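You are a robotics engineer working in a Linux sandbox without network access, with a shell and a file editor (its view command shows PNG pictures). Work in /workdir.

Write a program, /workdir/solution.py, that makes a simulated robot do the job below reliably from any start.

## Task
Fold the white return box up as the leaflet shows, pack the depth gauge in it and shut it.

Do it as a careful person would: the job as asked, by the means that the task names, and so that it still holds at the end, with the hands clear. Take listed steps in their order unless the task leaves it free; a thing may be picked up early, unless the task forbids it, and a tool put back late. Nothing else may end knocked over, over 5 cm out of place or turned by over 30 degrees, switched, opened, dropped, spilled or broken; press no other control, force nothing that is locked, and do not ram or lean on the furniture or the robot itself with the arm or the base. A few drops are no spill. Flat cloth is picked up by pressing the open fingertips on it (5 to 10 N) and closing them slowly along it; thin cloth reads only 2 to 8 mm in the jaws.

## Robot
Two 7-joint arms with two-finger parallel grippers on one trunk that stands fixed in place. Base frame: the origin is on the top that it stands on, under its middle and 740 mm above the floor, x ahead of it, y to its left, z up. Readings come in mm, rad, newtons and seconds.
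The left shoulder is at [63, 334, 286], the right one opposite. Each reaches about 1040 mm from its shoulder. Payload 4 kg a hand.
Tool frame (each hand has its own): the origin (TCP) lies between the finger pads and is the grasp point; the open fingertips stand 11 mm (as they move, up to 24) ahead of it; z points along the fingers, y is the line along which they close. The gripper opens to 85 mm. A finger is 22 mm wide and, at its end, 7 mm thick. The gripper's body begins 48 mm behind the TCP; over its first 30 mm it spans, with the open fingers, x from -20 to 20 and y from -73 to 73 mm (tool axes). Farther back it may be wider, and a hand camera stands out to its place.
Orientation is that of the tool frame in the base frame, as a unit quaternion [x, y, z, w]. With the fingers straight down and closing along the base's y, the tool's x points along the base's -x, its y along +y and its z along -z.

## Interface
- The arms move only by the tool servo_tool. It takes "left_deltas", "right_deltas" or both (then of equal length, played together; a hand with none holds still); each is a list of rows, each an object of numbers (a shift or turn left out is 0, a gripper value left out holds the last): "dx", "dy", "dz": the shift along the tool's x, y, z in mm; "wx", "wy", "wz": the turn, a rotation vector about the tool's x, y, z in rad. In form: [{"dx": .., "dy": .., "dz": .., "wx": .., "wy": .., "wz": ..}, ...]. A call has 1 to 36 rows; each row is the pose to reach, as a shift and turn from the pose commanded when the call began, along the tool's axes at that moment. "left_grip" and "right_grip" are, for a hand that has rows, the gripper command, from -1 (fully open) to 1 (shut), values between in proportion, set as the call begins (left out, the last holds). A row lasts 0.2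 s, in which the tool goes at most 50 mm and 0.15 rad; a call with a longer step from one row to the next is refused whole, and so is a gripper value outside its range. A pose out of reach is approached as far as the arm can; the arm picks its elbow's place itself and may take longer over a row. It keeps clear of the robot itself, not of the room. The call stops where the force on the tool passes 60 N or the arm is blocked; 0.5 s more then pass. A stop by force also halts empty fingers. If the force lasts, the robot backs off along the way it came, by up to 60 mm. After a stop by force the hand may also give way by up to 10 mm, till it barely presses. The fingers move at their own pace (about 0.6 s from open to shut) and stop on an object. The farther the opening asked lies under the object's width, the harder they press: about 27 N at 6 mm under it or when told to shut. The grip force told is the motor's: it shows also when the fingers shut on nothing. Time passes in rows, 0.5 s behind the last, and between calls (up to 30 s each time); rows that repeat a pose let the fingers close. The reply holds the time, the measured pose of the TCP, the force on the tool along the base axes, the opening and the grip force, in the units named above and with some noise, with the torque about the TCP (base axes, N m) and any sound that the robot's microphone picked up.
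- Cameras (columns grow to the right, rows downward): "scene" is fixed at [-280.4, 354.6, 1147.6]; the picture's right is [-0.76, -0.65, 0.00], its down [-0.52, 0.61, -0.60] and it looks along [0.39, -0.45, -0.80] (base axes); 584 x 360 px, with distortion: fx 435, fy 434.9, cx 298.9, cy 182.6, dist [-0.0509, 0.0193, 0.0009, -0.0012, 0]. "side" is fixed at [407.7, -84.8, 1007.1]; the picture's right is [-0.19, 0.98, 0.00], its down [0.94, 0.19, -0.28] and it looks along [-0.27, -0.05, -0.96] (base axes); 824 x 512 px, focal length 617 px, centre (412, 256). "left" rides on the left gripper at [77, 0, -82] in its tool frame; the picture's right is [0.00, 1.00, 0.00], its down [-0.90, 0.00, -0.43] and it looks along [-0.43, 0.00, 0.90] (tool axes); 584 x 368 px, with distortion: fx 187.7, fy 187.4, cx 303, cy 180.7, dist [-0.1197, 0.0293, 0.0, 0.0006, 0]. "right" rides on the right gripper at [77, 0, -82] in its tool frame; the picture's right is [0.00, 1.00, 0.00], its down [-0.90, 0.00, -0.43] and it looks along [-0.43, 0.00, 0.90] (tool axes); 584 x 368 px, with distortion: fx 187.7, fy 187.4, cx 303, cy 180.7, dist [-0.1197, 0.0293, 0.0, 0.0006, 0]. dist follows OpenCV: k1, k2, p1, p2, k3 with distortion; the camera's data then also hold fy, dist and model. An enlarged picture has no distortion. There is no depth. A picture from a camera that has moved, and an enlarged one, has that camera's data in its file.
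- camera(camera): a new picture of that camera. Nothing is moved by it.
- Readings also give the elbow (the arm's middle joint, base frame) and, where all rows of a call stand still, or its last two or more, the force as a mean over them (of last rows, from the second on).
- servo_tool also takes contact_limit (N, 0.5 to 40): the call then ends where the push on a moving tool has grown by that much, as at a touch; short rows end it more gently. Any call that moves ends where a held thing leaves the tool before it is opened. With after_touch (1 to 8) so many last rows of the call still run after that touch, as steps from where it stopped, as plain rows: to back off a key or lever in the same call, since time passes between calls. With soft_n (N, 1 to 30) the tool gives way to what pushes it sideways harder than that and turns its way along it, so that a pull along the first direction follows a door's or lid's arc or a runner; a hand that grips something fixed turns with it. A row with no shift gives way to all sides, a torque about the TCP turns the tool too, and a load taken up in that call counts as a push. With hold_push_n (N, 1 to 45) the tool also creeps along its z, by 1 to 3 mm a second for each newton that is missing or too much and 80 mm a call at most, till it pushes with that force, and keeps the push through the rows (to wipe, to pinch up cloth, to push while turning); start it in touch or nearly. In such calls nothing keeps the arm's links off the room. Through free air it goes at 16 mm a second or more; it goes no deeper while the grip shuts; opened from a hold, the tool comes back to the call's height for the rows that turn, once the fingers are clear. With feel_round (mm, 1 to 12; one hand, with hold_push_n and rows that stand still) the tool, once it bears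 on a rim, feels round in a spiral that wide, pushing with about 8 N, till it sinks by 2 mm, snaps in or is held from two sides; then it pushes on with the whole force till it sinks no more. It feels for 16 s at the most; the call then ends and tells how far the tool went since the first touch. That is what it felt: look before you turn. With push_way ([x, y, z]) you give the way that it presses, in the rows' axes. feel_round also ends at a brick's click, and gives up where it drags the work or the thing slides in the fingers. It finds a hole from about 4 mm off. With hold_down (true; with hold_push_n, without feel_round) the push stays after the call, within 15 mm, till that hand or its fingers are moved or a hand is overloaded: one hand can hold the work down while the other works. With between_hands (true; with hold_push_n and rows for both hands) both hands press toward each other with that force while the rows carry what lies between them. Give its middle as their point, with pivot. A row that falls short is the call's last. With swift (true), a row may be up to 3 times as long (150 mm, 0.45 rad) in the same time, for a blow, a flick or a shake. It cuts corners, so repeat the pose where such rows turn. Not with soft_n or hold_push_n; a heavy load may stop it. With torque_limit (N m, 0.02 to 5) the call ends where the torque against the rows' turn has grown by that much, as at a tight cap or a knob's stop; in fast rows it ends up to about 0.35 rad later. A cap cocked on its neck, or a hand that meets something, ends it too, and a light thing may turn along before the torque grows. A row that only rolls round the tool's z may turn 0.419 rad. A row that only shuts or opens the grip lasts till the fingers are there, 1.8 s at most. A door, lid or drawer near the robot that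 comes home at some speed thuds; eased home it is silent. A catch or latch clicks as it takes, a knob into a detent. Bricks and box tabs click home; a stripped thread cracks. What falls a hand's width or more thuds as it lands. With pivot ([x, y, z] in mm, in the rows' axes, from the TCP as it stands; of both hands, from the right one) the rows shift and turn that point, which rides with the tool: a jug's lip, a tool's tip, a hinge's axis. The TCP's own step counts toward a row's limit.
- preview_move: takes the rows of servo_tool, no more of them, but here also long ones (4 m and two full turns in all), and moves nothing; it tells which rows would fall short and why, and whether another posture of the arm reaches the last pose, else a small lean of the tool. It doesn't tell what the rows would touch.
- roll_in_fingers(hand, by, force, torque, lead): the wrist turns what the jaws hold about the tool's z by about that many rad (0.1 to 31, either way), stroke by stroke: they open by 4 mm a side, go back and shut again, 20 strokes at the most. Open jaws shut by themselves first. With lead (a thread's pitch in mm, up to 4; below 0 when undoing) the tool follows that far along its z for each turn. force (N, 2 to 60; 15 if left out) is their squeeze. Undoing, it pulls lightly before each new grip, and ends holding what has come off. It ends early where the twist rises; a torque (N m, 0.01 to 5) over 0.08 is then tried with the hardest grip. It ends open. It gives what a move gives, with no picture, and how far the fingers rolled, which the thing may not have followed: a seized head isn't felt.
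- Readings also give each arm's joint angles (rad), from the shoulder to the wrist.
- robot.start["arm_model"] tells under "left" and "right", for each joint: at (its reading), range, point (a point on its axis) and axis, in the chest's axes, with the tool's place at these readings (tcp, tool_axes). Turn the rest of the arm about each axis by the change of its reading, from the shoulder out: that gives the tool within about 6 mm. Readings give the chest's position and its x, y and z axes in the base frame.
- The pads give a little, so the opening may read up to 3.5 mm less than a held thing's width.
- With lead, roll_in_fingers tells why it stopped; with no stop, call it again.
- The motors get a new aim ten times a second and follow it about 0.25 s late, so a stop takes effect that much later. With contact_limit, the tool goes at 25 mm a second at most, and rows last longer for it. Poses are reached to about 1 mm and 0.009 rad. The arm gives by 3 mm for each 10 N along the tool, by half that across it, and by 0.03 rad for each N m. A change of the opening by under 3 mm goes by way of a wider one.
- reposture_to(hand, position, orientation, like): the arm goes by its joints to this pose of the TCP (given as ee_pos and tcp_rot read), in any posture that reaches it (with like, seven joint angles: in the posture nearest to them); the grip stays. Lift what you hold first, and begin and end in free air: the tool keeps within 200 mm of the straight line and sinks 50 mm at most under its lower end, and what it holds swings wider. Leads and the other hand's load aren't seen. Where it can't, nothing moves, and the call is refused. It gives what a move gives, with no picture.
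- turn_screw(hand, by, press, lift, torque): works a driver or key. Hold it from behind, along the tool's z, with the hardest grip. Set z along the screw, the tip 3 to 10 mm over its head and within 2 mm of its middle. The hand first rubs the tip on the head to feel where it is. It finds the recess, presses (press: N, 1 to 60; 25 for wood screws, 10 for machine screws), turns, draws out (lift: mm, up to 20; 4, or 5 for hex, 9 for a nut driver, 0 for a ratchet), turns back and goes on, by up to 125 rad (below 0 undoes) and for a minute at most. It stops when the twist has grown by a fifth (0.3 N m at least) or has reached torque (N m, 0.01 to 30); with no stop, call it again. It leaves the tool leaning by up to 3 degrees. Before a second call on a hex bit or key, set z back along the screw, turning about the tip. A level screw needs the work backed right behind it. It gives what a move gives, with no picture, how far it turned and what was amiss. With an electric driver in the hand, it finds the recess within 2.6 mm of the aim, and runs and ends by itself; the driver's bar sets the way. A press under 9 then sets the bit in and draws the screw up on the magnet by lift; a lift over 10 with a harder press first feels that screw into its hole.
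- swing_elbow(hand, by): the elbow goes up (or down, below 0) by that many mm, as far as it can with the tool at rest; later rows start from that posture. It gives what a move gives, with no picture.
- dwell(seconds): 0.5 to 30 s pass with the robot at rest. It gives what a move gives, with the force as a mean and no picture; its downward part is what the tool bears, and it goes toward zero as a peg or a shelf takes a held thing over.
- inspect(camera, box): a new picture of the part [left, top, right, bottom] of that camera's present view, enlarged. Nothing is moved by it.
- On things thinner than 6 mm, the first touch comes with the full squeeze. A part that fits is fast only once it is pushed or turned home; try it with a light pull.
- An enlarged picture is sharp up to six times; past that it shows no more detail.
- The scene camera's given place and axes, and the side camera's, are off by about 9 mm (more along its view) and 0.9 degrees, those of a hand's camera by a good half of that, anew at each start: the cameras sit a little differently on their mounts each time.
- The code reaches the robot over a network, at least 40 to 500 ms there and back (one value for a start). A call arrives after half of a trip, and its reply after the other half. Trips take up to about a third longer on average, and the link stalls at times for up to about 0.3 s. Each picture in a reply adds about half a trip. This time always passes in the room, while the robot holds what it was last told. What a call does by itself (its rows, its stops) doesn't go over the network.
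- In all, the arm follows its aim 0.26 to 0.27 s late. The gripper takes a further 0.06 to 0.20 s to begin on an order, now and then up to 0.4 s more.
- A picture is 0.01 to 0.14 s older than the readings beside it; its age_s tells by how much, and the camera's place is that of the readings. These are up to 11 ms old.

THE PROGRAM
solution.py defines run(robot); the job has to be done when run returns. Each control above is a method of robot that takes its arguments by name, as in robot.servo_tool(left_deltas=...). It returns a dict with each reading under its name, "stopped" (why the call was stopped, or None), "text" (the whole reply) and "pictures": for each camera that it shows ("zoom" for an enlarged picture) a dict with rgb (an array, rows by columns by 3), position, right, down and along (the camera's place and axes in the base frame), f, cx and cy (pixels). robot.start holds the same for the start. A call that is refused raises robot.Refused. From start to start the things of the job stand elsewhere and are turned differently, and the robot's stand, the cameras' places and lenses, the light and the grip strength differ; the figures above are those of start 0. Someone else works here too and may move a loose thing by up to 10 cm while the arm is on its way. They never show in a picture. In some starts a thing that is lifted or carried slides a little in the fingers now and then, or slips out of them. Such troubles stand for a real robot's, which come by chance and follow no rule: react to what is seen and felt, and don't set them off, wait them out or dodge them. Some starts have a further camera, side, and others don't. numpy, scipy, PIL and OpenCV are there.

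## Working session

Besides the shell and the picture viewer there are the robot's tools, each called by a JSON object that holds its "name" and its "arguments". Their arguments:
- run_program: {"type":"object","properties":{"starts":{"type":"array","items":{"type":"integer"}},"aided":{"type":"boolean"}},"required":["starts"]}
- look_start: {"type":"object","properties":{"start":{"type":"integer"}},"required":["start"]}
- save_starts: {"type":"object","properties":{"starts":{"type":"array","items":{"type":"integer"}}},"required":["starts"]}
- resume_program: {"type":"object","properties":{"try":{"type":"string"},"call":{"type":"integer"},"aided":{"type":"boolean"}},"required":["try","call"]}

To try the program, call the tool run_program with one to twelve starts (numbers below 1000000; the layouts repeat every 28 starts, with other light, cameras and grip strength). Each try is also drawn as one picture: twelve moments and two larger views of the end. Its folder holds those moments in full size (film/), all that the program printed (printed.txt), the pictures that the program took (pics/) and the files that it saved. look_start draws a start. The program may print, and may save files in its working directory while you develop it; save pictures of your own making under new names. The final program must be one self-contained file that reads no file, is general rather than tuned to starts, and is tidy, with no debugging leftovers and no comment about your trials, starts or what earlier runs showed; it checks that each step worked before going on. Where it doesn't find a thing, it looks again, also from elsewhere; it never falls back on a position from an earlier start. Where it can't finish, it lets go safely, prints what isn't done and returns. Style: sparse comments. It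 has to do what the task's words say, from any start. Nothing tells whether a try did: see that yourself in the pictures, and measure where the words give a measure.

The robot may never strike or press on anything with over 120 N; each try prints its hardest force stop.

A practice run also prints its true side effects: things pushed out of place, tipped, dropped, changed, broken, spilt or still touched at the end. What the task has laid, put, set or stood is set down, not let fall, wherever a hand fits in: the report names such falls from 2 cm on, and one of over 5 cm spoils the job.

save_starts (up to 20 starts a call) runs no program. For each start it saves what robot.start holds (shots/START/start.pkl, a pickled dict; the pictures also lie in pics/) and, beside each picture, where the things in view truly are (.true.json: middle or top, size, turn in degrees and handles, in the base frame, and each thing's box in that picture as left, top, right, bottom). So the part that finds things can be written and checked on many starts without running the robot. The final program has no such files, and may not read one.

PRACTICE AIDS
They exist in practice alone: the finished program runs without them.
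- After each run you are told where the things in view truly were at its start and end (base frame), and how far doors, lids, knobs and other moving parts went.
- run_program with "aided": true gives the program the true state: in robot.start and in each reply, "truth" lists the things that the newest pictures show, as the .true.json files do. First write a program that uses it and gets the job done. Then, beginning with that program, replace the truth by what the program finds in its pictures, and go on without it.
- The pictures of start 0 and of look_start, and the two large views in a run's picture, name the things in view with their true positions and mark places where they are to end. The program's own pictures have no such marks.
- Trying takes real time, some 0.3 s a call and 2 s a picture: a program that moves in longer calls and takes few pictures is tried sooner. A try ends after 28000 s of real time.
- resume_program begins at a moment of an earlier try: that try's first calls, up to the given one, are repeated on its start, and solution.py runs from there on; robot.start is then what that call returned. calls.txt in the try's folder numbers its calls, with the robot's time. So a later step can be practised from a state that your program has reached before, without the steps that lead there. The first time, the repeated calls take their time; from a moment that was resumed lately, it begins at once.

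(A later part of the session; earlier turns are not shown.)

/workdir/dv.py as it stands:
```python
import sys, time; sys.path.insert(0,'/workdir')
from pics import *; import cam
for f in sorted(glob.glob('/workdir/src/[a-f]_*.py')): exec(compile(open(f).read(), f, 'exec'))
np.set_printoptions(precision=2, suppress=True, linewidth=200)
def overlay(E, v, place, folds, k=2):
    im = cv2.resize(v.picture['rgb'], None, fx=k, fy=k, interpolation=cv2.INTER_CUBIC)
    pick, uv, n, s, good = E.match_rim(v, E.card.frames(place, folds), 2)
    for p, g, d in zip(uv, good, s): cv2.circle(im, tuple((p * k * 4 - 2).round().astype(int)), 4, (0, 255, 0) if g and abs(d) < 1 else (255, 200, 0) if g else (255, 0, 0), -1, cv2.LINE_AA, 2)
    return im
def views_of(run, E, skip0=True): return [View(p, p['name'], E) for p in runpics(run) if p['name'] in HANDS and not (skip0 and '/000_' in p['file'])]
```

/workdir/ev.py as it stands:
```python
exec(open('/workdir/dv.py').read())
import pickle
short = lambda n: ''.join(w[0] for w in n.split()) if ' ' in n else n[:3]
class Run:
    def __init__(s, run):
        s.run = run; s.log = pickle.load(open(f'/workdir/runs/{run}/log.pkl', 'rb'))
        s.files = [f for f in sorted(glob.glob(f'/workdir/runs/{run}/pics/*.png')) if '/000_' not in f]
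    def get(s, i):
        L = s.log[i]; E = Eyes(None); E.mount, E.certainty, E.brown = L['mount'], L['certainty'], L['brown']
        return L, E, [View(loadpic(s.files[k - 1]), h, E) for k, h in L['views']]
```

```bash
cd /workdir; cat src/f_job.py; cat src/z_debug.py
```

```text
# ---------------------------------------------------------------- the job

class Job:
    def __init__(self, robot):
        self.robot, self.arms = robot, Arms(robot)
        self.eyes = Eyes(self.arms)
        self.card = self.eyes.card
        self.place = self.gauge = self.planner = self.views = None
        self.folds, self.packed, self.calibrated = {}, False, False

    # ---- moving in the box frame

    def at(self, pose):
        return place_pose(self.place, pose)

    def local(self, h):
        return box_pose(self.place, self.arms.aim[h])

    def angle(self, hinge):
        return self.folds.get(hinge, 0)

    def rim(self):
        return self.card.outline(self.place, self.folds)

    def push(self, h):
        return rot_z(self.place[2]).T @ self.arms.force(h)

    def sunk(self, h, pose):
        return self.local(h)[0] - pose[0]

    def go(self, h, poses, opening=None, **options):
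        self.arms.move({h: [self.at(p) for p in poses]}, grip=None if opening is None else {h: opening}, **options)

    def lower(self, h, pose):
        """Come down on the pose from above, slowly at the end."""
        start, near = self.local(h), raised(pose, 30)
        self.go(h, [above(pose, max(start[0][2], near[0][2])), near])
        self.go(h, [pose], step=8, hold=2)
        self.arms.settle(h)

    def press(self, h, pose, force):
        self.lower(h, raised(pose, 9))
        self.go(h, [raised(pose, -6)], step=4, hold=2)
        push = self.push(h)
        if push[2] < 2:
            raise Setback('the hand found nothing to press on')
        self.go(h, [(raised(pose, -6)[0] + 0.35 * (push - vec(0, 0, force)), pose[1])], step=4, hold=2)

    def travel(self, goals, grip=None, then=None, alone=False):
        self.arms.opening.update(grip or {})
        for leg in self.planner.routes(goals, then or {}, alone):
            self.arms.move(leg, hold=2)
            self.arms.settle(*leg)

    def rise(self):
        """Low hands go up together, so that they cannot hook on each other."""
        for _ in range(3):
            low = {h: pose for h, pose in self.arms.aim.items() if pose[0][2] < HOVER - 30}
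            if not low:
                return
            lift = HOVER - min(p[2] for p, _ in low.values())
            try:
                self.arms.move({h: [raised(pose, lift)] for h, pose in low.items()}, step=30, hold=2)
                self.arms.settle(*low)
            except Setback:
                pass

    # ---- looking

    def survey(self):
        """Raise the hands, then find the table, the blank and the gauge."""
        arms, outward = self.arms, {'left': 1, 'right': -1}
        for z, reach in ((315, 900), (380, 480)):
            ups = {}
            for h, (p, R) in arms.aim.items():
                S = arms.shoulder[h]
                ups[h] = [(vec(*(S + (p - S) * min(1, reach / norm((p - S)[:2])))[:2], max(z, p[2])), R)]
            try:
                arms.move(ups)
            except Setback:
                pass
        for h in sorted(HANDS, key=lambda h: -outward[h] * arms.aim[h][0][1]):
            arms.straighten(h, (vec(410, 220 * outward[h], 390), tool(0)))
        views = []
        for x, heading in ((410, 0), (290, -90), (350, 70), (330, -40)):
            arms.move({h: arms.swing(h, arms.aim[h], (vec(x, 220 * k, 390), tool(heading * k)), 8) for h, k in outward.items()}, hold=2)
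            arms.settle(*HANDS)
            views += [self.eyes.look(h) for h in HANDS]
            if len(views) < 4:
                continue
            everything = views + [self.eyes.look('scene')]
            place, score = self.eyes.search(views, vec(350, 0, 0), {}, 450, range(0, 360, 5), cell=6)
            self.gauge, likeness = find_gauge(everything, (300, 0), 760, 4, range(0, 360, 12))
            if score > 0.3 and likeness > 0.65:
                self.place = self.eyes.refine(views, place, {}, learn=True).place
                covered = np.r_[self.card.shadow(self.place, {}), ground(self.gauge, (48, 48), 8).reshape(-1, 3)]
                self.planner = Planner(arms, self.card, Table(everything, covered, arms.feet))
                return
        raise GiveUp('the blank and the gauge were not both found')

    def viewpoints(self, h, target, z=HOVER):
        """Poses above the target with room for the hand, in the order of their roll."""
        out = bearing(target[:2] - self.arms.shoulder[h][:2])
        poses = [(vec(*target[:2], z), tool(out + roll)) for roll in range(-140, 141, 20)]
        return [p for p in poses if self.planner.room(h, p) > 5]

    def calibrate(self):
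        """Views of the flat blank with the wrists rolled far round tell how the cameras sit on the hands."""
        views = []
        for h in HANDS:
            poses = self.viewpoints(h, self.at((vec(0, 30, 0), np.eye(3)))[0])
            for k in sorted({0, len(poses) // 2, len(poses) - 1}) if poses else ():
                self.travel({h: poses[k]}, {h: 85})
                views.append(self.eyes.look(h))
        if self.eyes.bare(views, self.place, self.folds) < 0.06:
            self.place = self.eyes.refine(views, self.place, self.folds, learn=True).place
            self.calibrated = True

    def sight(self, usual, half, turns):
        """Fit the box to new pictures from both hands, if it shows clearly in them."""
        self.views = [self.eyes.look(h) for h in HANDS]
        fit = self.eyes.locate(self.views, self.place, self.folds, usual, half, turns)
        clear = fit.count >= 40 and fit.share > 0.18 and self.eyes.bare(self.views, fit.place, fit.folds) < 0.1
        if clear:
            self.place, self.folds = fit.place, fit.folds
        return clear

    def glance(self, usual=None):
        """Follow small shifts of the box while the hands are at it."""
        if not self.sight(usual or {}, 40, range(-15, 16, 3)) and self.eyes.bare(self.views, self.place, self.folds) > 0.15:
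            raise Setback('the box is not where it was')

    def look(self, usual=None):
        """Find the box and the gauge again, and measure the hinges whose usual angles are given."""
        nearer = sorted(HANDS, key=lambda h: norm(self.arms.shoulder[h][:2] - self.place[:2]))
        for retry in range(5):
            poses = self.viewpoints(nearer[retry % 2], self.place, 300) if retry > 1 else []
            if poses:
                self.travel({nearer[retry % 2]: poses[len(poses) * (retry - 1) // 4]})
            if self.sight(usual or {}, *((250, range(-180, 180, 4)) if retry else (130, range(-42, 43, 3)))):
                break
        else:
            raise GiveUp('the box was lost from sight')
        if not self.packed:
            self.spot_gauge(self.views, 180)

    # ---- the gauge

    def gauge_near(self, points, gap):
        return not self.packed and norm(points[..., :2] - self.gauge[:2]).min() < 53 + gap

    def spot_gauge(self, views, half):
        gauge, likeness = find_gauge(views, self.gauge, half, 3 if half < 250 else 4, range(0, 360, 10))
        if likeness > 0.7:
            self.gauge = gauge
        return likeness > 0.7

    def pick_gauge(self, h, grasp):
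        """Come down over the gauge in stages, looking at each, and grip it by its long sides."""
        arms = self.arms
        for z, half in ((HOVER, 200), (110, 80)):
            arms.move({h: [above(grasp, z)]}, hold=2)
            arms.settle(h)
            view, before = self.eyes.look(h), self.gauge
            rough, likeness = find_gauge([view], before, half, 3, range(0, 360, 10))
            if likeness < 0.6:
                self.seek_gauge()
                raise Setback('the gauge was not where it had been')
            self.gauge = find_gauge([view], rough, 76, 1, rough[2] + np.arange(-8, 9, 2))[0]
            turn = wrap(self.gauge[2] - before[2])
            if norm(self.gauge[:2] - before[:2]) > 30 or abs(turn) > 20:
                raise Setback('the gauge has been moved')
            grasp = vec(*self.gauge[:2], GRASP_Z), rot_z(turn) @ grasp[1]
        arms.move({h: [raised(grasp, 30)]}, step=15, hold=1)
        arms.move({h: [grasp]}, step=5, hold=1, contact_limit=8)
        arms.move({h: [grasp]}, grip={h: 42}, hold=4)
        return grasp

    def carry_gauge(self, endings, boxed=False):
        """Take the gauge along one of the endings, lists of poses that are tied to the box if boxed."""
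        arms, before = self.arms, self.place
        h, grasp, way, ending = self.planner.carry(self.gauge, self.rim(), endings)
        self.travel({h: above(grasp, HOVER)}, {h: 80}, then={h: [grasp, *way, *ending, above(ending[-1], HOVER)]})
        grasp = self.pick_gauge(h, grasp)
        twist = self.gauge[2] - bearing(grasp[1][:, 0])

        def bear(poses, step):
            self.holding(h)
            try:
                arms.move({h: poses}, step=step, turn=.1, hold=2, laden=True)
            finally:
                self.gauge = vec(*arms.aim[h][0][:2], twist + bearing(arms.aim[h][1][:, 0]))

        try:
            bear([raised(grasp, CARRY_Z - GRASP_Z)], 10)
            for k in range(1, len(way), 10):
                bear(way[k:k + 10], 30)
            if boxed:
                bear(ending[:1], 15)
                self.glance()
                ending = [self.at(box_pose(before, pose)) for pose in ending]
                bear(ending[:-1], 20)
            bear(ending[-1:], 6)
        finally:
            self.set_down(h)

    def holding(self, h):
        if abs(self.arms.gap(h) - GAUGE[1]) > 6:
            raise Setback('the gauge is not in the fingers')

    def set_down(self, h):
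        """Open the hand, having lowered what it still holds until that touches."""
        arms = self.arms
        p, R = arms.aim[h]
        if abs(arms.gap(h) - GAUGE[1]) < 6 and p[2] > GRASP_Z + 5:
            try:
                arms.move({h: [(vec(*p[:2], GRASP_Z), R)]}, step=4, contact_limit=5)
            except Setback:
                pass
        arms.move({h: [arms.aim[h]]}, grip={h: 66}, hold=3)
        self.rise()

    def seek_gauge(self):
        for h, shift in itertools.product(HANDS, (0, 1, 2)):
            poses = self.viewpoints(h, self.gauge + (self.place - self.gauge) * shift / 2, 300)
            if poses:
                self.travel({h: poses[len(poses) * (shift + 1) // 4]}, {h: 85})
                if self.spot_gauge([self.eyes.look(h)], 500):
                    return
        raise GiveUp('the gauge was lost from sight')

    # ---- the box

    def slide(self, places):
        """Move the box one straight stretch along these places."""
        h, handle, line = self.planner.hop(self.place, self.folds, places)
        opening = 36 if walled(self.folds) else 85
        before, change, swept = self.place, line[-1] - line[0], [place_pose(p, handle) for p in line]
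        self.travel({h: above(self.at(handle), HOVER)}, {h: opening}, then={h: swept + [above(swept[-1], HOVER)]})
        self.look()
        if norm(self.place - before) > 20 or self.gauge_near(place_points(line, self.card.outline(vec(0, 0, 0), self.folds)), 0):
            return
        try:
            if walled(self.folds):
                self.lower(h, handle)
                self.go(h, [handle], 0, hold=3)
            else:
                self.press(h, handle, 11)
            held, line = self.local(h), self.place + np.linspace(0, 1, 16)[:, None] * change
            self.arms.move({h: [place_pose(p, held) for p in line[1:]]}, step=16, turn=.1, hold=2)
            self.place = line[-1]
        finally:
            self.arms.move({h: [self.arms.aim[h]]}, grip={h: opening}, hold=2)
            self.rise()
        self.look()

    def arrange(self, steps):
        """Get the box to where both hands can do the first step, with the gauge out of the way."""
        step, goal, hops = steps[0], None, 0
        for _ in range(16):
            room, choice = self.planner.step_room(self.place[None], step)
            h, stance = step.choices[choice[0]]
            there = goal is not None and norm(wrap(self.planner.grid[goal] - self.place) * (1, 1, 3)) < 8
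            stay = room[0] > (12 if hops else 4) or there or hops > 3 and room[0] > 0
            if stay:
                places = self.place[None]
            else:
                goal = goal or self.planner.goal(self.place, steps)
                places = np.r_[[self.place], self.planner.box_course(self.place, self.folds, goal)]
            needed = np.r_[self.card.outline(vec(0, 0, 0), self.folds), [p for p, _ in stance.work + stance.hold]]
            if not (stay and isinstance(step, Pack)) and self.gauge_near(place_points(places, needed), 25):
                self.carry_gauge([[pose] for pose in self.planner.parking(self.gauge, places)])
                self.look()
            elif not stay:
                self.slide(places[1:])
                hops += 1
            elif not self.calibrated and not any(self.folds.values()):
                self.calibrate()
                self.look()
            else:
                return h, stance
        raise Setback('the box could not be brought to a good place')

    def prepare(self, steps):
        """Bring the hands over the box and hold it down; gives the working hand and its way to work."""
        step = steps[0]
        h, stance = self.arrange(steps)
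        g = OTHER[h]
        if stance.hold:
            before = self.place
            self.travel({h: above(self.at(stance.work[0]), HOVER), g: above(self.at(stance.hold[0]), HOVER)}, {h: step.opening, g: 0})
            self.look()
            if norm(wrap(self.place - before)) > 12:
                raise Setback('the box has been moved')
        if step.force:
            self.press(g, stance.hold[0], step.force)
            self.glance()
        return h, stance.way

    def do(self, steps):
        step = steps[0]
        for _ in range(6):
            begun = False
            try:
                h, way = self.prepare(steps)
                begun = True
                step.act(self, h, way)
            except Setback as why:
                print(f'{step.name}: {why}')
            self.let_go()
            self.look(step.usual if begun else None)
            if begun and step.done(self):
                return
        raise GiveUp(f'{step.name} did not work')

    def let_go(self):
        for h in HANDS:
            if 2 < self.arms.gap(h) < 30:
                self.arms.move({h: [self.arms.aim[h]]}, grip={h: 36}, hold=3)
        self.rise()


def run(robot):
    job, steps = Job(robot), leaflet()
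    try:
        job.survey()
        while steps:
            job.do(steps)
            steps.pop(0)
        print('The box is folded, packed and shut.')
    except (GiveUp, Setback, robot.Refused) as why:
        job.let_go()
        print(f'Stopped: {why}. Not done: {", ".join(step.name for step in steps)}.')


# ---- development only
import time, pickle, traceback
np.set_printoptions(precision=1, suppress=True, linewidth=220)
NAMES = {'front wall': 'front', 'wall top': 'top', 'inner wall': 'inner', 'back wall': 'back', 'lid flap': 'flap', 'left lid wing': 'left wing', 'right lid wing': 'right wing'}
TRUTH, LOG, COUNT, MOVES, CALL0 = {}, [], [0], [], 0
short = lambda n: ''.join(w[0] for w in n.split()) if ' ' in n else n[:3]
STEPS = leaflet()
I = lambda v: ','.join('%.0f' % x for x in v)
def _wrap(cls, name):
    def deco(f):
        old = getattr(cls, name); setattr(cls, name, lambda self, *a, **k: f(old, self, *a, **k))
    return deco
@_wrap(Arms, 'note')
def _(old, self, r):
    t = r.get('truth')
    for x in (t['things'] if isinstance(t, dict) else t or []):
        n = x['name'].replace('white return box', '').strip(); TRUTH[NAMES.get(n, n)] = dict(x, t=self.state['time'])
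    MOVES.append(dict({k: v for k, v in r.items() if k not in ('pictures', 'truth', 'text')}, by=[f.name for f in traceback.extract_stack()[:-1] if f.name not in ('_', '<lambda>', 'move', 'go')][-4:]))
    if r.get('heard'): print('   heard', r['heard'])
    if r.get('stopped'): print('   stop', r['stopped'][11:90].split('; the comm')[0], *[I(vec(*r[h + '_contact_force'])) for h in HANDS], *MOVES[-1]['by'][-2:])
    if 'out of reach' in r.get('text', ''): print('   REACH', [l[:260] for l in r['text'].split('\n') if 'out of reach' in l])
    return old(self, r)
@_wrap(Eyes, 'look')
def _(old, self, h):
    v = old(self, h); COUNT[0] += 1; v.index = COUNT[0]; return v
def true_state():
    if '' not in TRUTH: return None, {}
    return vec(*TRUTH['']['centre'][:2], TRUTH['']['yaw']), {k: v['now'] for k, v in TRUTH.items() if 'now' in v}
@_wrap(Job, 'sight')
def _(old, self, usual, half, turns):
    before = self.place.copy(), dict(self.folds); near = half < 100
    ok = old(self, usual, half, turns); tp, tf = true_state(); views = self.views
    LOG.append(dict(views=[(v.index, v.hand) for v in views], before=before, usual=usual, half=half, turns=turns, near=near, ok=ok, place=self.place, folds=dict(self.folds), truth=(tp, tf), gauge=TRUTH.get('depth gauge'),
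                    mount=dict(self.eyes.mount), certainty=self.eyes.certainty, brown=dict(self.eyes.brown), time=self.arms.state['time'], poses={h: self.arms.pose(h) for h in HANDS}, gaps={h: self.arms.gap(h) for h in HANDS}))
    pickle.dump(LOG, open('log.pkl', 'wb')); pickle.dump(MOVES, open('moves.pkl', 'wb'))
    if tp is None:
        if usual or not ok: print('  L%d' % (len(LOG) - 1), '' if ok else 'FAILED', *['%s %.0f' % (short(n), self.angle(n)) for n in usual if usual[n] > 0])
        return ok
    e = wrap(self.place - tp); bad = ['%s %.0f/%.0f' % (short(n), self.angle(n), a) for n, a in tf.items() if abs(self.angle(n) - a) > 14 or usual.get(n, 0) > 0]
    if usual or not ok or abs(e).max() > 2.2 or bad: print('  L%d%s' % (len(LOG) - 1, 'n' * near), '' if ok else 'FAILED', e if abs(e).max() > 1.5 else '', *bad, 'tilt %d' % TRUTH['']['tilt'] if TRUTH['']['tilt'] else '')
    if CHEAT:
        self.folds.update({n: a for n, a in tf.items() if abs(self.angle(n) - a) > 6})
        if abs(e).max() > 2.5: self.place = tp
        return True
    return ok
@_wrap(Job, 'arrange')
def _(old, self, steps):
    h, st = old(self, steps); r, k = self.planner.step_room(self.place[None], steps[0])
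    print('%d %s t%.0f %s %s%d r%.0f' % (len(STEPS) - len(steps), steps[0].name.upper().replace('CREASE OF THE ', ''), self.arms.state['time'], I(self.place), h[0], k[0], r[0])); return h, st
@_wrap(Job, 'slide')
def _(old, self, course):
    a = self.place; old(self, course); print('  >', I(self.place))
@_wrap(Job, 'carry_gauge')
def _(old, self, e, **k):
    a = self.gauge; old(self, e, **k); print('  gauge', I(a), '->', I(self.gauge))
@_wrap(Job, 'calibrate')
def _(old, self):
    old(self)
    if not self.calibrated: print('  not calibrated')
@_wrap(Job, 'do')
def _(old, self, steps):
    pickle.dump(dict(LOG[-1] if LOG else {}, table=self.planner.table.__dict__, gauge_place=self.gauge, call=CALL0 + len(MOVES), place=self.place, folds=self.folds, start={k: self.robot.start[k] for k in ('arm_model', 'chest position')}), open('state_%02d.pkl' % (len(STEPS) - len(steps)), 'wb'))
    old(self, steps)
_run = run
def run(robot):
    t = time.time()
    try: _run(robot)
    except Exception: print(traceback.format_exc()[-900:])
    pickle.dump(MOVES, open('moves.pkl', 'wb'))
    print('real %.0f cpu %.0f' % (time.time() - t, time.process_time()))
CHEAT = True
```

```bash
cd /workdir; ls runs | tail -8; cat runs/060_start24/printed.txt | cut -c1-200; tail -3 runs/060_start24/calls.txt; ls runs/060_start24/pics | wc -l; cat mock.py; cat mb.py; cat mkres.py
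```

```text
058_start20
059_start20
060_start0
060_start16
060_start2
060_start20
060_start24
060_start27
  gauge 252,36,288 -> 300,450,360
  > 318,-41,38
  > 421,65,37
  > 437,100,31
0 LEFT SIDE t189 435,100,31 r3 r17
  L10   ls 81/81 
1 RIGHT SIDE t232 438,102,31 l2 r29
  L13   rs 79/79 
2 RIGHT EARS t276 435,101,31 l2 r29
  L16   rfe 83/83 rbe 84/83 
  > 416,89,27
  > 413,88,26
3 LEFT EARS t380 413,88,26 r3 r13
  L23   lfe 84/82 lbe 80/81 
4 TOP t424 412,86,26 r3 r25
  L26   top 79/71 
5 FRONT WALL t489 412,89,26 r3 r29
  L29   fro 44/44 
6 INNER WALL t534 412,90,26 r8 r28
  L32   inn 0/6 top 76/72 fro 48/48 
6 INNER WALL t576 412,90,26 r8 r28
   stop row 5 (right hand): the held thing left the tool 1,1,4 -0,1,2 do act
   stop row 4 (right hand): the held thing left the tool 0,1,3 -1,1,1 do act
   stop row 5 (right hand): the held thing left the tool -0,0,4 -1,1,0 do act
  L35   inn 27/39 top 79/66 fro 52/52 
6 INNER WALL t624 413,88,26 r8 r28
   stop row 5 (right hand): the held thing left the tool 0,1,3 0,-1,0 do act
   heard click, click
  L38   inn 97/97 top 82/82 fro 90/89 
7 LEFT WING t669 411,89,26 r4 r29
  L41   lw 61/63 
8 RIGHT WING t719 411,90,26 l0 r30
  L44   rw 58/61 
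  > 421,100,20
9 FLAP t796 421,100,20 l0 r30
  L49   fla 72/67 
10 LID OFF THE TABLE t835 421,99,21 l2 r29
  L52   bac 25/25 
11 BACK WALL t870 423,100,21 l0 r30
  L55   bac 45/46 lid 14/14 
12 DEPTH GAUGE t907 422,100,21 l0 r30
  gauge 306,450,0 -> 427,96,21
13 WINGS t952 423,100,21 l1 r30
  L60   bac 92/89 rw 85/84 lid 50/52 lw 105/85 
14 FLAP AND LID t1002 432,95,16 l0 r30
  L61   lw 106/85 
  L62n   lid 0/64 lw 106/86 
  L63n   lid 8/76 fla 85/97 lw 106/86 
  L64   bac 92/91 lid 90/92 fla 88/88 lw 106/87 
The box is folded, packed and shut.
real 2217 cpu 178
482 1062.1 s servo_tool
483 1062.2 s camera
484 1062.4 s camera
298
"""Kinematic mock: no physics; looks return what the step should have left. Catches Python errors and shows plans."""
exec(open('/workdir/dv.py').read())
import traceback
class R:
    class Refused(Exception): pass
    def __init__(s, n):
        s.start = cam.load(n); s.st = dict(s.start); s.t = 0; s.pics = [p for p in runpics(f'048_start{n}')]; s.calls = 0; s.k = 0
        s.hand = [p for p in s.pics if p['name'] in HANDS and '/000_' not in p['file']]
    def rep(s): s.calls += 1; return dict(s.st, stopped=None, text='', time=s.t)
    def servo_tool(s, **a):
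        for h in HANDS:
            if h + '_deltas' in a:
                D = a[h + '_deltas']; assert 1 <= len(D) <= 36; prev = np.zeros(6)
                for d in D:
                    v = vec(*d.values()); assert norm(v[:3] - prev[:3]) <= 50 and norm(rot_log(rot(prev[3:]).T @ rot(v[3:]))) <= .15; prev = v
                Rm = Rotation.from_quat(s.st[h + '_tcp_rot']).as_matrix()
                s.st[h + '_ee_pos'] = vec(*s.st[h + '_ee_pos']) + Rm @ v[:3]; s.st[h + '_tcp_rot'] = Rotation.from_matrix(Rm @ rot(v[3:])).as_quat()
                o = 42.5 * (1 - a[h + '_grip']); s.st[h + '_opening'] = 52 if abs(o - 42) < .1 else o
                x = Rm[:, 0]; s.st[h + '_mean force'] = vec(*x[:2] * 20, 8)
        s.t += .2 * len(D) + .7; return s.rep()
    def reposture_to(s, hand, position, orientation, like):
        s.st[hand + '_ee_pos'], s.st[hand + '_tcp_rot'] = position, orientation; return s.rep()
    def dwell(s, seconds): return s.rep()
    def camera(s, camera):
        p = [p for p in s.pics if p['name'] == 'scene'][0] if camera == 'scene' else s.hand[s.k % 4]; s.k += camera != 'scene'
        return dict(s.rep(), pictures={camera: p})
def fake_sight(self, usual, half, turns):
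    self.nlook = getattr(self, 'nlook', 0) + 2; self.views = []
    self.folds = {**self.folds, **usual}; return True
Job.sight = fake_sight
def wrapm(name, f):
    old = getattr(Job, name); setattr(Job, name, lambda self, *a, **k: f(old, self, *a, **k))
def _s(old, self):
    global find_gauge
    find_gauge = FG; old(self); find_gauge = lambda views, c, *a: (self.gauge.copy(), 1.0)
FG = find_gauge
wrapm('survey', _s)
def _c(old, self): self.eyes.bare = lambda *a: 0; self.eyes.refine = lambda v, p, f, *a, **k: Fit(p, f, 1, 100, 0); old(self)
wrapm('calibrate', _c)
def _sl(old, self, c): old(self, c); OUT.append('>%s' % self.place.round().astype(int).tolist())
wrapm('slide', _sl)
def _g(old, self, e, **k): old(self, e, **k); OUT.append('G%s' % self.gauge.round().astype(int).tolist())
wrapm('carry_gauge', _g)
def _a(old, self, st):
    r = old(self, st); OUT.append('%d%s' % (15 - len(st), r[0][0])); return r
wrapm('arrange', _a)
_m = Arms.move
def mv(self, paths, **k):
    r = _m(self, paths, **k)
    P = getattr(JOB[0], 'planner', None)
    if P:
        for h, p in paths.items():
            m = P.room(h, stacked(p)).min()
            if m < -8:
                q = p[int(P.room(h, stacked(p)).argmin())]; c, rr = self.balls(h, *q); sp = norm(c[8] - self.shoulder[h])
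                why = 'tbl' if self.ease(h, *q, c, rr) > m + .1 else 'near' if abs(sp - 245 - m) < .1 else 'far' if abs(715 - sp - m) < .1 else 'roll' if abs(1.5 * (172 - abs(self.roll(h, *q))) - m) < .1 else 'foot/bend'
                w = '(%s %s %d %s)' % (h[0], why, m // 10 * 10, traceback.extract_stack()[-2].name)
                if w not in OUT[-4:]: OUT.append(w)
        m = self.apart(self.aim, skip=8)
        w = '(apart %d %s)' % (m // 10 * 10, [f.name for f in traceback.extract_stack()[:-1] if f.name not in ('go', 'lower')][-1])
        if m < -5 and w not in OUT[-4:]: OUT.append(w)
    return r
Arms.move = mv
JOB = [None]; _i = Job.__init__
def ini(self, r): _i(self, r); JOB[0] = self
Job.__init__ = ini
for n in map(int, sys.argv[1:]):
    OUT = []; r = R(n); t = time.time(); run(r)
    print(n, ' '.join(OUT[:70]).replace(', ', ','), '| sim %.0f calls %d pics %d cpu %.0f' % (r.t, r.calls, JOB[0].nlook, time.time() - t))
"""python3 mb.py RUN LOOK_A LOOK_B: the moves between two looks, fingertips in the true box frame of look A."""
exec(open('/workdir/ev.py').read())
run, a, b = sys.argv[1], int(sys.argv[2]), int(sys.argv[3]); r = Run(run); M = pickle.load(open(f'runs/{run}/moves.pkl', 'rb'))
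tp = r.log[a]['truth'][0]; tp = r.log[a]['place'] if tp is None else tp; B = rot_z(tp[2]).T; I = lambda v: ','.join('%.0f' % x for x in v); last = {}
for i, m in enumerate(M):
    if 'left_ee_pos' in m and r.log[a]['time'] < m['time'] <= r.log[b]['time']:
        out = []
        for h in HANDS:
            R = Rotation.from_quat(m[h + '_tcp_rot']).as_matrix(); o = m[h + '_opening']
            tip = B @ (vec(*m[h + '_ee_pos']) + R[:, 2] * finger_reach(o) - tp * vec(1, 1, 0))
            out.append('%s %s o%.0f F %s' % (h[0], I(tip), o, I(B @ vec(*m.get(h + '_mean force', m[h + '_contact_force'])))))
        print(i + 1, m['by'][-1], ' | '.join(out), (m['stopped'] or '')[11:60], m.get('heard') or '')
for L in r.log[a:b + 1]:
    if L['truth'][0] is not None: print(I(box_pose(tp, (L['truth'][0] * vec(1, 1, 0), np.eye(3)))[0][:2]), I([wrap(L['truth'][0][2] - tp[2])]), {short(n): round(v) for n, v in L['truth'][1].items() if n in ('back', 'lid', 'flap', 'left wing', 'right wing', 'front', 'top', 'inner')})
"""python3 mkres.py RUN STEP [extra.py] [CHEAT]: solution.py that goes on from the start of that step; prints the call to resume from."""
import sys, pickle, zlib, base64, glob, os, numpy as np
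sys.path.insert(0, '/workdir'); import cam
run, k = sys.argv[1], int(sys.argv[2]); extra = sys.argv[3] if len(sys.argv) > 3 and sys.argv[3] != '-' else None
st = pickle.load(open(f'runs/{run}/state_{k:02d}.pkl', 'rb'))
n = int(run.split('start')[1].split('_')[0]) % 28
if 'start' not in st: s0 = cam.load(n); st['start'] = {key: s0[key] for key in ('arm_model', 'chest position')}
calls = [l.split() for l in open(f'runs/{run}/calls.txt') if l[0].isdigit()]
call = st.get('call') or int([c for c in calls if c[-1] == 'camera'][st['views'][-1][0] - 1][0])
if 'gauge_place' not in st: g = st['gauge']; st['gauge_place'] = np.array([*g['centre'][:2], g['yaw']])
st['table'] = {a: b.astype('f2') if getattr(b, 'size', 0) > 1000 else b for a, b in st['table'].items()}
def plain(x):
    if isinstance(x, np.ndarray): return ('nd', x.tolist())
    if isinstance(x, dict): return {a: plain(b) for a, b in x.items()}
    if isinstance(x, np.generic): return x.item()
    return x
keep = {a: plain(st[a]) for a in ('start', 'table', 'place', 'folds', 'mount', 'certainty', 'brown', 'gauge_place', 'gaps')}
src = ''.join(open(f).read() for f in sorted(glob.glob('src/[a-f]_*.py')) + ['src/z_debug.py'])
src += f'''
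CHEAT = {sys.argv[4] if len(sys.argv) > 4 else False}
import zlib, base64
def _un(x):
    if isinstance(x, tuple) and x[0] == 'nd': return np.array(x[1])
    return {{a: _un(b) for a, b in x.items()}} if isinstance(x, dict) else x
ST = _un(pickle.loads(zlib.decompress(base64.b64decode({base64.b64encode(zlib.compress(pickle.dumps(keep)))!r}))))
FIRST, LAST, CALL0 = {k}, 15, {call}
def _survey(self):
    e = self.eyes; e.mount, e.certainty, e.brown = ST['mount'], ST['certainty'], ST['brown']
    t = Table.__new__(Table); t.__dict__.update(ST['table']); self.planner = Planner(self.arms, self.card, t)
    self.place, self.folds, self.gauge, self.calibrated, self.packed = ST['place'], ST['folds'], ST['gauge_place'], True, FIRST > 12
    self.arms.opening = {{h: 0 if g < 3 else g for h, g in ST['gaps'].items()}}
    self.look()
Job.survey = _survey
_do = Job.do
def _do2(self, steps):
    if FIRST <= 15 - len(steps) < LAST: _do(self, steps)
Job.do = _do2
_run2 = run
def run(robot):
    robot.start.update({{a: b for a, b in ST['start'].items() if a not in robot.start}})
    _run2(robot)
'''
if extra: src += open(extra).read()
open('solution.py', 'w').write(src); print('resume', run, 'call', call)
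```

```bash
cd /workdir; python3 mb.py 060_start24 29 38 | cut -c1-190; echo; python3 mb.py 060_start24 57 64 | cut -c1-190
```

```text
235 travel l 2,42,194 o0 F -0,0,-0 | r 1,-64,206 o85 F 0,-0,-0  
238 lower l -0,41,42 o0 F 0,-1,-1 | r 1,-64,206 o85 F -1,1,0  
239 lower l -0,41,12 o0 F 0,0,-0 | r 1,-64,206 o85 F 0,0,0  
240 press l -0,41,7 o0 F -1,2,26 | r 1,-64,206 o85 F -0,-0,0  
241 press l -0,41,7 o0 F -1,1,31 | r 1,-64,206 o85 F 0,0,0  
244 lower l -0,41,7 o0 F -0,1,31 | r 1,-64,76 o85 F 0,-0,0  
245 lower l -0,41,7 o0 F -1,1,32 | r 0,-65,46 o85 F 0,0,-0  
246 act l 0,41,7 o0 F -1,2,32 | r 1,-30,60 o85 F 0,-3,-1  
247 act l 0,41,7 o0 F -0,0,32 | r 1,-38,56 o69 F 1,-3,-1  
248 act l 0,41,7 o0 F -1,1,32 | r 1,-43,51 o52 F 0,-2,0  
249 act l 0,41,7 o0 F -1,1,32 | r 1,-50,46 o33 F -0,-3,2  
250 act l 0,41,7 o0 F -1,1,31 | r 1,-48,33 o43 F -1,-0,5  
251 act l 0,41,7 o0 F -1,2,32 | r 2,-53,21 o45 F -6,-2,20  
252 act l 0,41,7 o0 F -1,1,32 | r 2,-53,21 o45 F -4,5,15  
253 act l 0,41,7 o0 F -1,1,32 | r 1,-46,12 o60 F 0,-2,1  
254 act l 0,41,7 o0 F -1,2,31 | r 1,-71,85 o60 F 1,-0,-0  
255 rise l -1,42,194 o0 F -0,0,1 | r 0,-70,284 o60 F 0,-0,1  
258 travel l 1,42,195 o0 F 0,-0,-0 | r 2,-65,206 o85 F -0,0,-0  
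261 lower l 1,41,42 o0 F 1,0,0 | r 2,-65,206 o85 F -0,-0,0  
262 lower l 2,41,13 o0 F 0,-0,-0 | r 2,-65,206 o85 F 0,0,0  
263 press l 2,42,7 o0 F 0,2,27 | r 2,-65,206 o85 F 0,-0,-0  
264 press l 2,42,7 o0 F 0,3,32 | r 2,-65,206 o85 F 0,-0,0  
267 lower l 2,41,7 o0 F 1,2,32 | r 1,-65,77 o85 F -0,-1,-1  
268 lower l 2,41,7 o0 F 1,2,32 | r 1,-64,47 o85 F 0,-0,-0  
269 act l 2,41,7 o0 F 0,2,32 | r 1,-30,61 o85 F 0,-2,-1  
270 act l 2,41,7 o0 F 1,2,33 | r 1,-38,56 o69 F 0,-2,-1  
271 act l 2,41,7 o0 F 0,3,32 | r 1,-44,52 o52 F 0,-2,1  
272 act l 2,41,7 o0 F 1,3,31 | r 1,-51,46 o32 F -1,-2,1  
273 act l 2,41,7 o0 F 0,2,32 | r 1,-48,32 o34 F -1,-1,5  
274 act l 2,42,8 o0 F 1,1,4 | r 2,-49,27 o35 F 1,1,2 row 5 (right hand): the held thing left the tool; 
275 act l 2,42,8 o0 F 1,1,3 | r 2,-50,23 o32 F -0,1,1 row 4 (right hand): the held thing left the tool; 
276 act l 2,42,8 o0 F -0,0,4 | r 2,-51,20 o32 F -0,1,0 row 5 (right hand): the held thing left the tool; 
277 act l 2,42,7 o0 F -1,5,36 | r 2,-52,11 o32 F 1,-0,5  
278 act l 2,42,7 o0 F -1,3,36 | r 2,-57,12 o21 F 2,3,2  
279 act l 2,41,7 o0 F -1,3,36 | r 1,-45,12 o60 F -0,-1,-1  
280 act l 2,41,7 o0 F 0,2,36 | r 1,-72,85 o60 F -0,0,0  
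281 rise l 0,41,193 o0 F -0,0,1 | r 0,-71,283 o60 F -0,-0,1  
284 travel l 1,40,195 o0 F -0,-0,0 | r 2,-66,206 o85 F -0,0,-0  
287 lower l -1,38,42 o0 F 0,-0,0 | r 2,-66,206 o85 F -1,-1,0  
288 lower l -0,38,12 o0 F 0,-0,-0 | r 2,-66,206 o85 F 0,-0,-0  
289 press l 0,37,7 o0 F -1,1,26 | r 2,-66,206 o85 F -0,0,0  
290 press l 0,37,7 o0 F -1,-1,31 | r 2,-66,206 o85 F -0,0,0  
293 lower l 0,37,7 o0 F -2,-1,30 | r 1,-65,76 o85 F 1,-0,-0  
294 lower l 0,37,7 o0 F -1,-1,31 | r 0,-66,46 o85 F -0,0,-0  
295 act l 0,37,7 o0 F -1,-1,31 | r -0,-32,61 o85 F 1,-2,-1  
296 act l 0,37,7 o0 F -1,-2,31 | r -0,-39,56 o69 F 1,-3,-2  
297 act l 0,38,7 o0 F -1,-1,30 | r -0,-46,51 o51 F 1,-3,1  
298 act l 0,38,7 o0 F -0,-1,32 | r -0,-53,47 o35 F 1,-2,1  
299 act l 1,38,7 o0 F -1,-1,31 | r 0,-50,31 o34 F -1,-0,5  
300 act l 1,38,8 o0 F 1,1,3 | r 1,-52,24 o31 F -0,-1,0 row 5 (right hand): the held thing left the tool; 
301 act l 1,38,7 o0 F 1,1,37 | r 0,-54,8 o31 F 1,-0,2  
302 act l 1,38,7 o0 F 1,1,37 | r 0,-61,10 o12 F -1,-1,1  
303 act l 1,38,7 o0 F 0,1,37 | r 0,-47,13 o60 F -0,0,-0  click, click
304 act l 1,38,7 o0 F -0,1,37 | r -0,-72,86 o60 F 0,-0,0  
305 rise l -1,38,192 o0 F -0,0,0 | r 0,-73,284 o60 F 0,-0,1  
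0,0 0 {'inn': 7, 'top': 62, 'fro': 44, 'bac': 0, 'rw': 0, 'lid': 0, 'fla': 0, 'lw': 0}
0,0 0 {'inn': 7, 'top': 62, 'fro': 44, 'bac': 0, 'rw': 0, 'lid': 0, 'fla': 0, 'lw': 0}
0,0 0 {'inn': 7, 'top': 62, 'fro': 44, 'bac': 0, 'rw': 0, 'lid': 0, 'fla': 0, 'lw': 0}
1,0 0 {'inn': 6, 'top': 72, 'fro': 48, 'bac': 0, 'rw': 0, 'lid': -1, 'fla': 0, 'lw': 0}
1,0 0 {'inn': 6, 'top': 72, 'fro': 48, 'bac': 0, 'rw': 0, 'lid': -1, 'fla': 0, 'lw': 0}
1,0 0 {'inn': 6, 'top': 72, 'fro': 48, 'bac': 0, 'rw': 0, 'lid': 0, 'fla': 0, 'lw': 0}
0,-1 0 {'inn': 39, 'top': 66, 'fro': 52, 'bac': 1, 'rw': 0, 'lid': -1, 'fla': 0, 'lw': 0}
0,-1 0 {'inn': 39, 'top': 66, 'fro': 52, 'bac': 1, 'rw': 0, 'lid': -1, 'fla': 0, 'lw': 0}
0,-1 0 {'inn': 39, 'top': 66, 'fro': 52, 'bac': 1, 'rw': 0, 'lid': -1, 'fla': 0, 'lw': 0}
-0,-1 0 {'inn': 97, 'top': 82, 'fro': 89, 'bac': 0, 'rw': 0, 'lid': 0, 'fla': 0, 'lw': 0}

439 travel l 41,169,203 o85 F -0,0,-0 | r -83,23,195 o0 F 0,0,-0  
442 lower l 41,169,203 o85 F -0,-1,-1 | r -82,24,79 o0 F -0,0,-0  
443 lower l 41,169,203 o85 F -0,0,-0 | r -83,23,49 o0 F 0,-0,-0  
444 press l 41,169,203 o85 F -0,-0,0 | r -82,23,41 o0 F -4,-1,13  
445 press l 41,169,203 o85 F 0,-0,-0 | r -83,23,40 o0 F -2,-0,11  
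448 lower l 42,175,128 o85 F 0,0,-0 | r -83,23,40 o0 F -2,-0,10  
449 lower l 42,176,98 o85 F 0,0,0 | r -83,23,40 o0 F -2,-1,10  
450 act l 41,72,130 o85 F -0,1,0 | r -83,23,39 o0 F -2,-0,9  
451 act l 58,47,115 o85 F -0,1,0 | r -83,23,39 o0 F -2,0,9  
452 act l 58,47,116 o85 F 0,1,0 | r -85,23,38 o0 F -3,-1,8  
453 act l 65,24,104 o85 F 1,1,1 | r -84,23,38 o0 F -2,0,7  
454 act l 41,23,105 o85 F 3,0,1 | r -85,23,38 o0 F -3,-1,8  
455 act l 40,8,92 o85 F 3,1,2 | r -84,23,38 o0 F -2,-0,8  
456 act l 39,-1,78 o85 F 3,-1,3 | r -84,23,38 o0 F -2,-0,8  
457 act l 45,3,82 o86 F -0,0,3 | r -84,23,38 o0 F -2,0,8  
458 act l 45,4,81 o85 F -0,0,-0 | r -122,22,61 o0 F 0,0,1  
459 act l 46,17,99 o85 F 0,0,-0 | r -122,22,60 o0 F 1,1,0  
460 rise l 45,16,231 o85 F -0,0,1 | r -122,21,193 o0 F -0,-0,0  
463 travel l 45,16,231 o85 F -0,-0,0 | r -244,-70,222 o0 F 0,-0,-0  
464 travel l 8,3,194 o0 F -0,-0,0 | r -244,-70,221 o0 F 0,-0,0  
465 travel l 8,3,194 o0 F -0,-0,-0 | r 0,-82,194 o0 F 0,0,-0  
468 lower l 9,7,122 o0 F 0,1,0 | r 0,-82,195 o0 F 0,0,1  
469 lower l 8,7,92 o0 F -0,-0,-0 | r 0,-82,195 o0 F 0,-0,0  
470 tuck l 7,-10,71 o0 F 0,1,3 | r 0,-82,195 o0 F 0,-0,0  
471 lower l 7,-10,71 o0 F 0,-1,2 | r -0,-84,106 o0 F 0,0,-1  
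472 lower l 7,-9,71 o0 F -0,-0,2 | r -1,-84,76 o0 F -0,0,-0  
475 tuck l 7,-9,71 o0 F 0,2,2 | r 2,-68,61 o0 F 1,-3,-0  
476 tuck l 6,-14,62 o0 F 0,3,5 | r 1,-71,50 o0 F 0,-2,-0  
477 tuck l 6,-15,61 o0 F 1,2,3 | r -2,-115,72 o0 F -0,0,0  
480 act l 6,-17,45 o0 F -0,2,6 | r -2,-115,72 o0 F -0,0,0  
481 act l 6,-17,57 o0 F 0,0,-0 | r -2,-115,72 o0 F -1,-0,1  
482 rise l 7,-15,194 o0 F -0,0,1 | r -1,-116,209 o0 F -0,0,1  
0,0 0 {'inn': 96, 'top': 83, 'fro': 89, 'bac': 46, 'rw': 61, 'lid': 14, 'fla': 67, 'lw': 63}
0,0 0 {'inn': 96, 'top': 83, 'fro': 89, 'bac': 46, 'rw': 61, 'lid': 14, 'fla': 67, 'lw': 63}
0,0 0 {'inn': 96, 'top': 83, 'fro': 89, 'bac': 45, 'rw': 61, 'lid': 14, 'fla': 67, 'lw': 63}
7,-8 -5 {'inn': 96, 'top': 83, 'fro': 89, 'bac': 89, 'rw': 84, 'lid': 52, 'fla': 67, 'lw': 85}
7,-8 -5 {'inn': 96, 'top': 83, 'fro': 89, 'bac': 89, 'rw': 84, 'lid': 52, 'fla': 67, 'lw': 85}
6,-10 -5 {'inn': 96, 'top': 83, 'fro': 89, 'bac': 91, 'rw': 86, 'lid': 64, 'fla': 67, 'lw': 86}
7,-10 -5 {'inn': 96, 'top': 83, 'fro': 89, 'bac': 91, 'rw': 86, 'lid': 76, 'fla': 97, 'lw': 86}
6,-11 -5 {'inn': 96, 'top': 83, 'fro': 89, 'bac': 91, 'rw': 87, 'lid': 92, 'fla': 88, 'lw': 87}
```

```bash
cd /workdir; grep -n "INNER" -A6 runs/060_start2/printed.txt runs/060_start20/printed.txt runs/051_*/printed.txt | cut -c1-170 | head -90
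```

```text
runs/060_start2/printed.txt:40:6 INNER WALL t698 342,146,84 l1 r30
runs/060_start2/printed.txt-41-  L40   rfe 107/82 
runs/060_start2/printed.txt-42-  L41n  [1.6 0.5 0.5] rfe 107/82 
runs/060_start2/printed.txt-43-   heard click, click
runs/060_start2/printed.txt-44-  L42  [1.7 0.  0.3] inn 97/97 top 82/82 fro 89/89 rfe 107/90 
runs/060_start2/printed.txt-45-  L43  [ 1.6 -0.3  0.3] rfe 107/90 
runs/060_start2/printed.txt-46-  L44   rfe 107/90 
--
runs/060_start20/printed.txt:21:6 INNER WALL t575 374,145,153 l4 r14
runs/060_start20/printed.txt-22-   stop row 5 (left hand): the held thing left the tool 1,-1,4 -1,-1,2 do act
runs/060_start20/printed.txt-23-   stop row 3 (left hand): the held thing left the tool 0,-1,1 -1,0,3 do act
runs/060_start20/printed.txt-24-   heard click, click
runs/060_start20/printed.txt-25-  L29   top -5/83 fro 98/89 inn 105/96 
runs/060_start20/printed.txt:26:6 INNER WALL t626 373,144,153 l4 r13
runs/060_start20/printed.txt-27-  L30   top -5/83 
runs/060_start20/printed.txt-28-  L31n   top -5/83 
runs/060_start20/printed.txt-29-  L32   top 82/88 fro 89/89 inn 97/91 
runs/060_start20/printed.txt-30-7 LEFT WING t676 373,145,153 r3 r26
runs/060_start20/printed.txt-31-  L35   lw 61/63 
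runs/060_start20/printed.txt-32-8 RIGHT WING t730 373,144,153 l0 r30
--
runs/051_start2/printed.txt:26:INNER WALL t=621 at [389.  81.  28.] r6 room 28
runs/051_start2/printed.txt-27-   look 29 near FAILED err [-0.1 -0.2 -0.4] {} 
runs/051_start2/printed.txt-28-   heard click, click
runs/051_start2/printed.txt-29-   look 30   err [ 0.6 -0.8  0.4] {inn: (30, 97), top: (38, 82), fro: (91, 89)} 
runs/051_start2/printed.txt-30-CREASE OF THE LEFT WING t=676 at [390.  79.  27.] r3 room 29
runs/051_start2/printed.txt-31-   look 33   err [0.1 0.8 0.2] {lw: (59, 61)} 
runs/051_start2/printed.txt-32-CREASE OF THE RIGHT WING t=743 at [390.  81.  27.] l0 room 30
--
runs/051_start20/printed.txt:16:INNER WALL t=476 at [401. 170. 105.] l0 room 30
runs/051_start20/printed.txt-17-   look 21   err [-0.6  2.3  0.4] {} 
runs/051_start20/printed.txt-18-   look 22 near  err [-0.8  1.7  0.4] {} 
runs/051_start20/printed.txt-19-   look 23   err [0.2 1.  0.6] {top: (65, 71), fro: (53, 51), inn: (57, 40)} 
runs/051_start20/printed.txt:20:INNER WALL t=532 at [402. 172. 106.] l0 room 30
runs/051_start20/printed.txt-21-   stopped stopped in row 6 (left hand): the held thing left the tool; the commanded pose is now the measured one [array([-7.1, -1.5,  1.9
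runs/051_start20/printed.txt-22-   look 26   err [-1.2  0.7  0.4] {top: (50, 50), fro: (50, 52), inn: (54, 52)} 
runs/051_start20/printed.txt:23:INNER WALL t=590 at [406. 175. 105.] l0 room 30
runs/051_start20/printed.txt-24-   stopped stopped in row 4 (left hand): the held thing left the tool; the commanded pose is now the measured one [array([-4. ,  2.3, 24.8
runs/051_start20/printed.txt-25-inner wall: stopped in row 4 (left hand): the held thing left the tool; the commanded pose is now the measured one
runs/051_start20/printed.txt-26-   look 29   err [2.  2.5 0.8] {lid: (0, 12), top: (49, 50), fro: (42, 24), inn: (48, 59)} 
runs/051_start20/printed.txt:27:INNER WALL t=643 at [476. 193. 105.] l0 room 18
runs/051_start20/printed.txt-28-   look 30   err [-1.1  2.4  0.8] {} 
runs/051_start20/printed.txt-29-   look 31 near  err [-0.8  2.   0.7] {} 
runs/051_start20/printed.txt-30-   look 32   err [0.4 1.2 0.4] {top: (59, 60), fro: (57, 53), inn: (54, 55)} 
runs/051_start20/printed.txt:31:INNER WALL t=706 at [473. 193. 104.] l0 room 18
runs/051_start20/printed.txt-32-   heard click, click
runs/051_start20/printed.txt-33-   look 35   err [0.  1.1 0.6] {rfe: (79, 90), top: (42, 81), fro: (89, 89), inn: (45, 98)} 
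runs/051_start20/printed.txt-34-CREASE OF THE LEFT WING t=762 at [473. 195. 105.] r5 room 28
runs/051_start20/printed.txt-35-   look 37 near  err [3.6 2.3 0.6] {lid: (0, 12)} tilt 17
runs/051_start20/printed.txt-36-   look 38   err [-2.   1.1  0.7] {lw: (66, 65)} 
runs/051_start20/printed.txt-37-   look 40   err [-0.8  1.8  0.3] {} 
--
runs/051_start24/printed.txt:20:INNER WALL t=556 at [327.   1.  21.] r8 room 28
runs/051_start24/printed.txt-21-   stopped stopped in row 3 (right hand): the held thing left the tool; the commanded pose is now the measured one [array([-1.5,  1.5, 29.
runs/051_start24/printed.txt-22-   look 29   err [ 0.  -0.5 -0.2] {inn: (46, 15), top: (47, 72), fro: (52, 51)} 
runs/051_start24/printed.txt:23:INNER WALL t=610 at [326.   1.  21.] r8 room 28
runs/051_start24/printed.txt-24-   heard click, click
runs/051_start24/printed.txt-25-   look 32   err [ 0.4 -0.4 -0.2] {inn: (36, 96), top: (40, 83), fro: (92, 89)} 
runs/051_start24/printed.txt-26-CREASE OF THE LEFT WING t=661 at [326.   1.  21.] r3 room 21
runs/051_start24/printed.txt-27-   look 35   err [ 0.2  0.4 -0.1] {lw: (56, 59)} 
runs/051_start24/printed.txt-28-CREASE OF THE RIGHT WING t=723 at [328.   2.  21.] l0 room 30
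runs/051_start24/printed.txt-29-   look 38   err [-0.3 -0.3  0.2] {rw: (55, 58)} 
```

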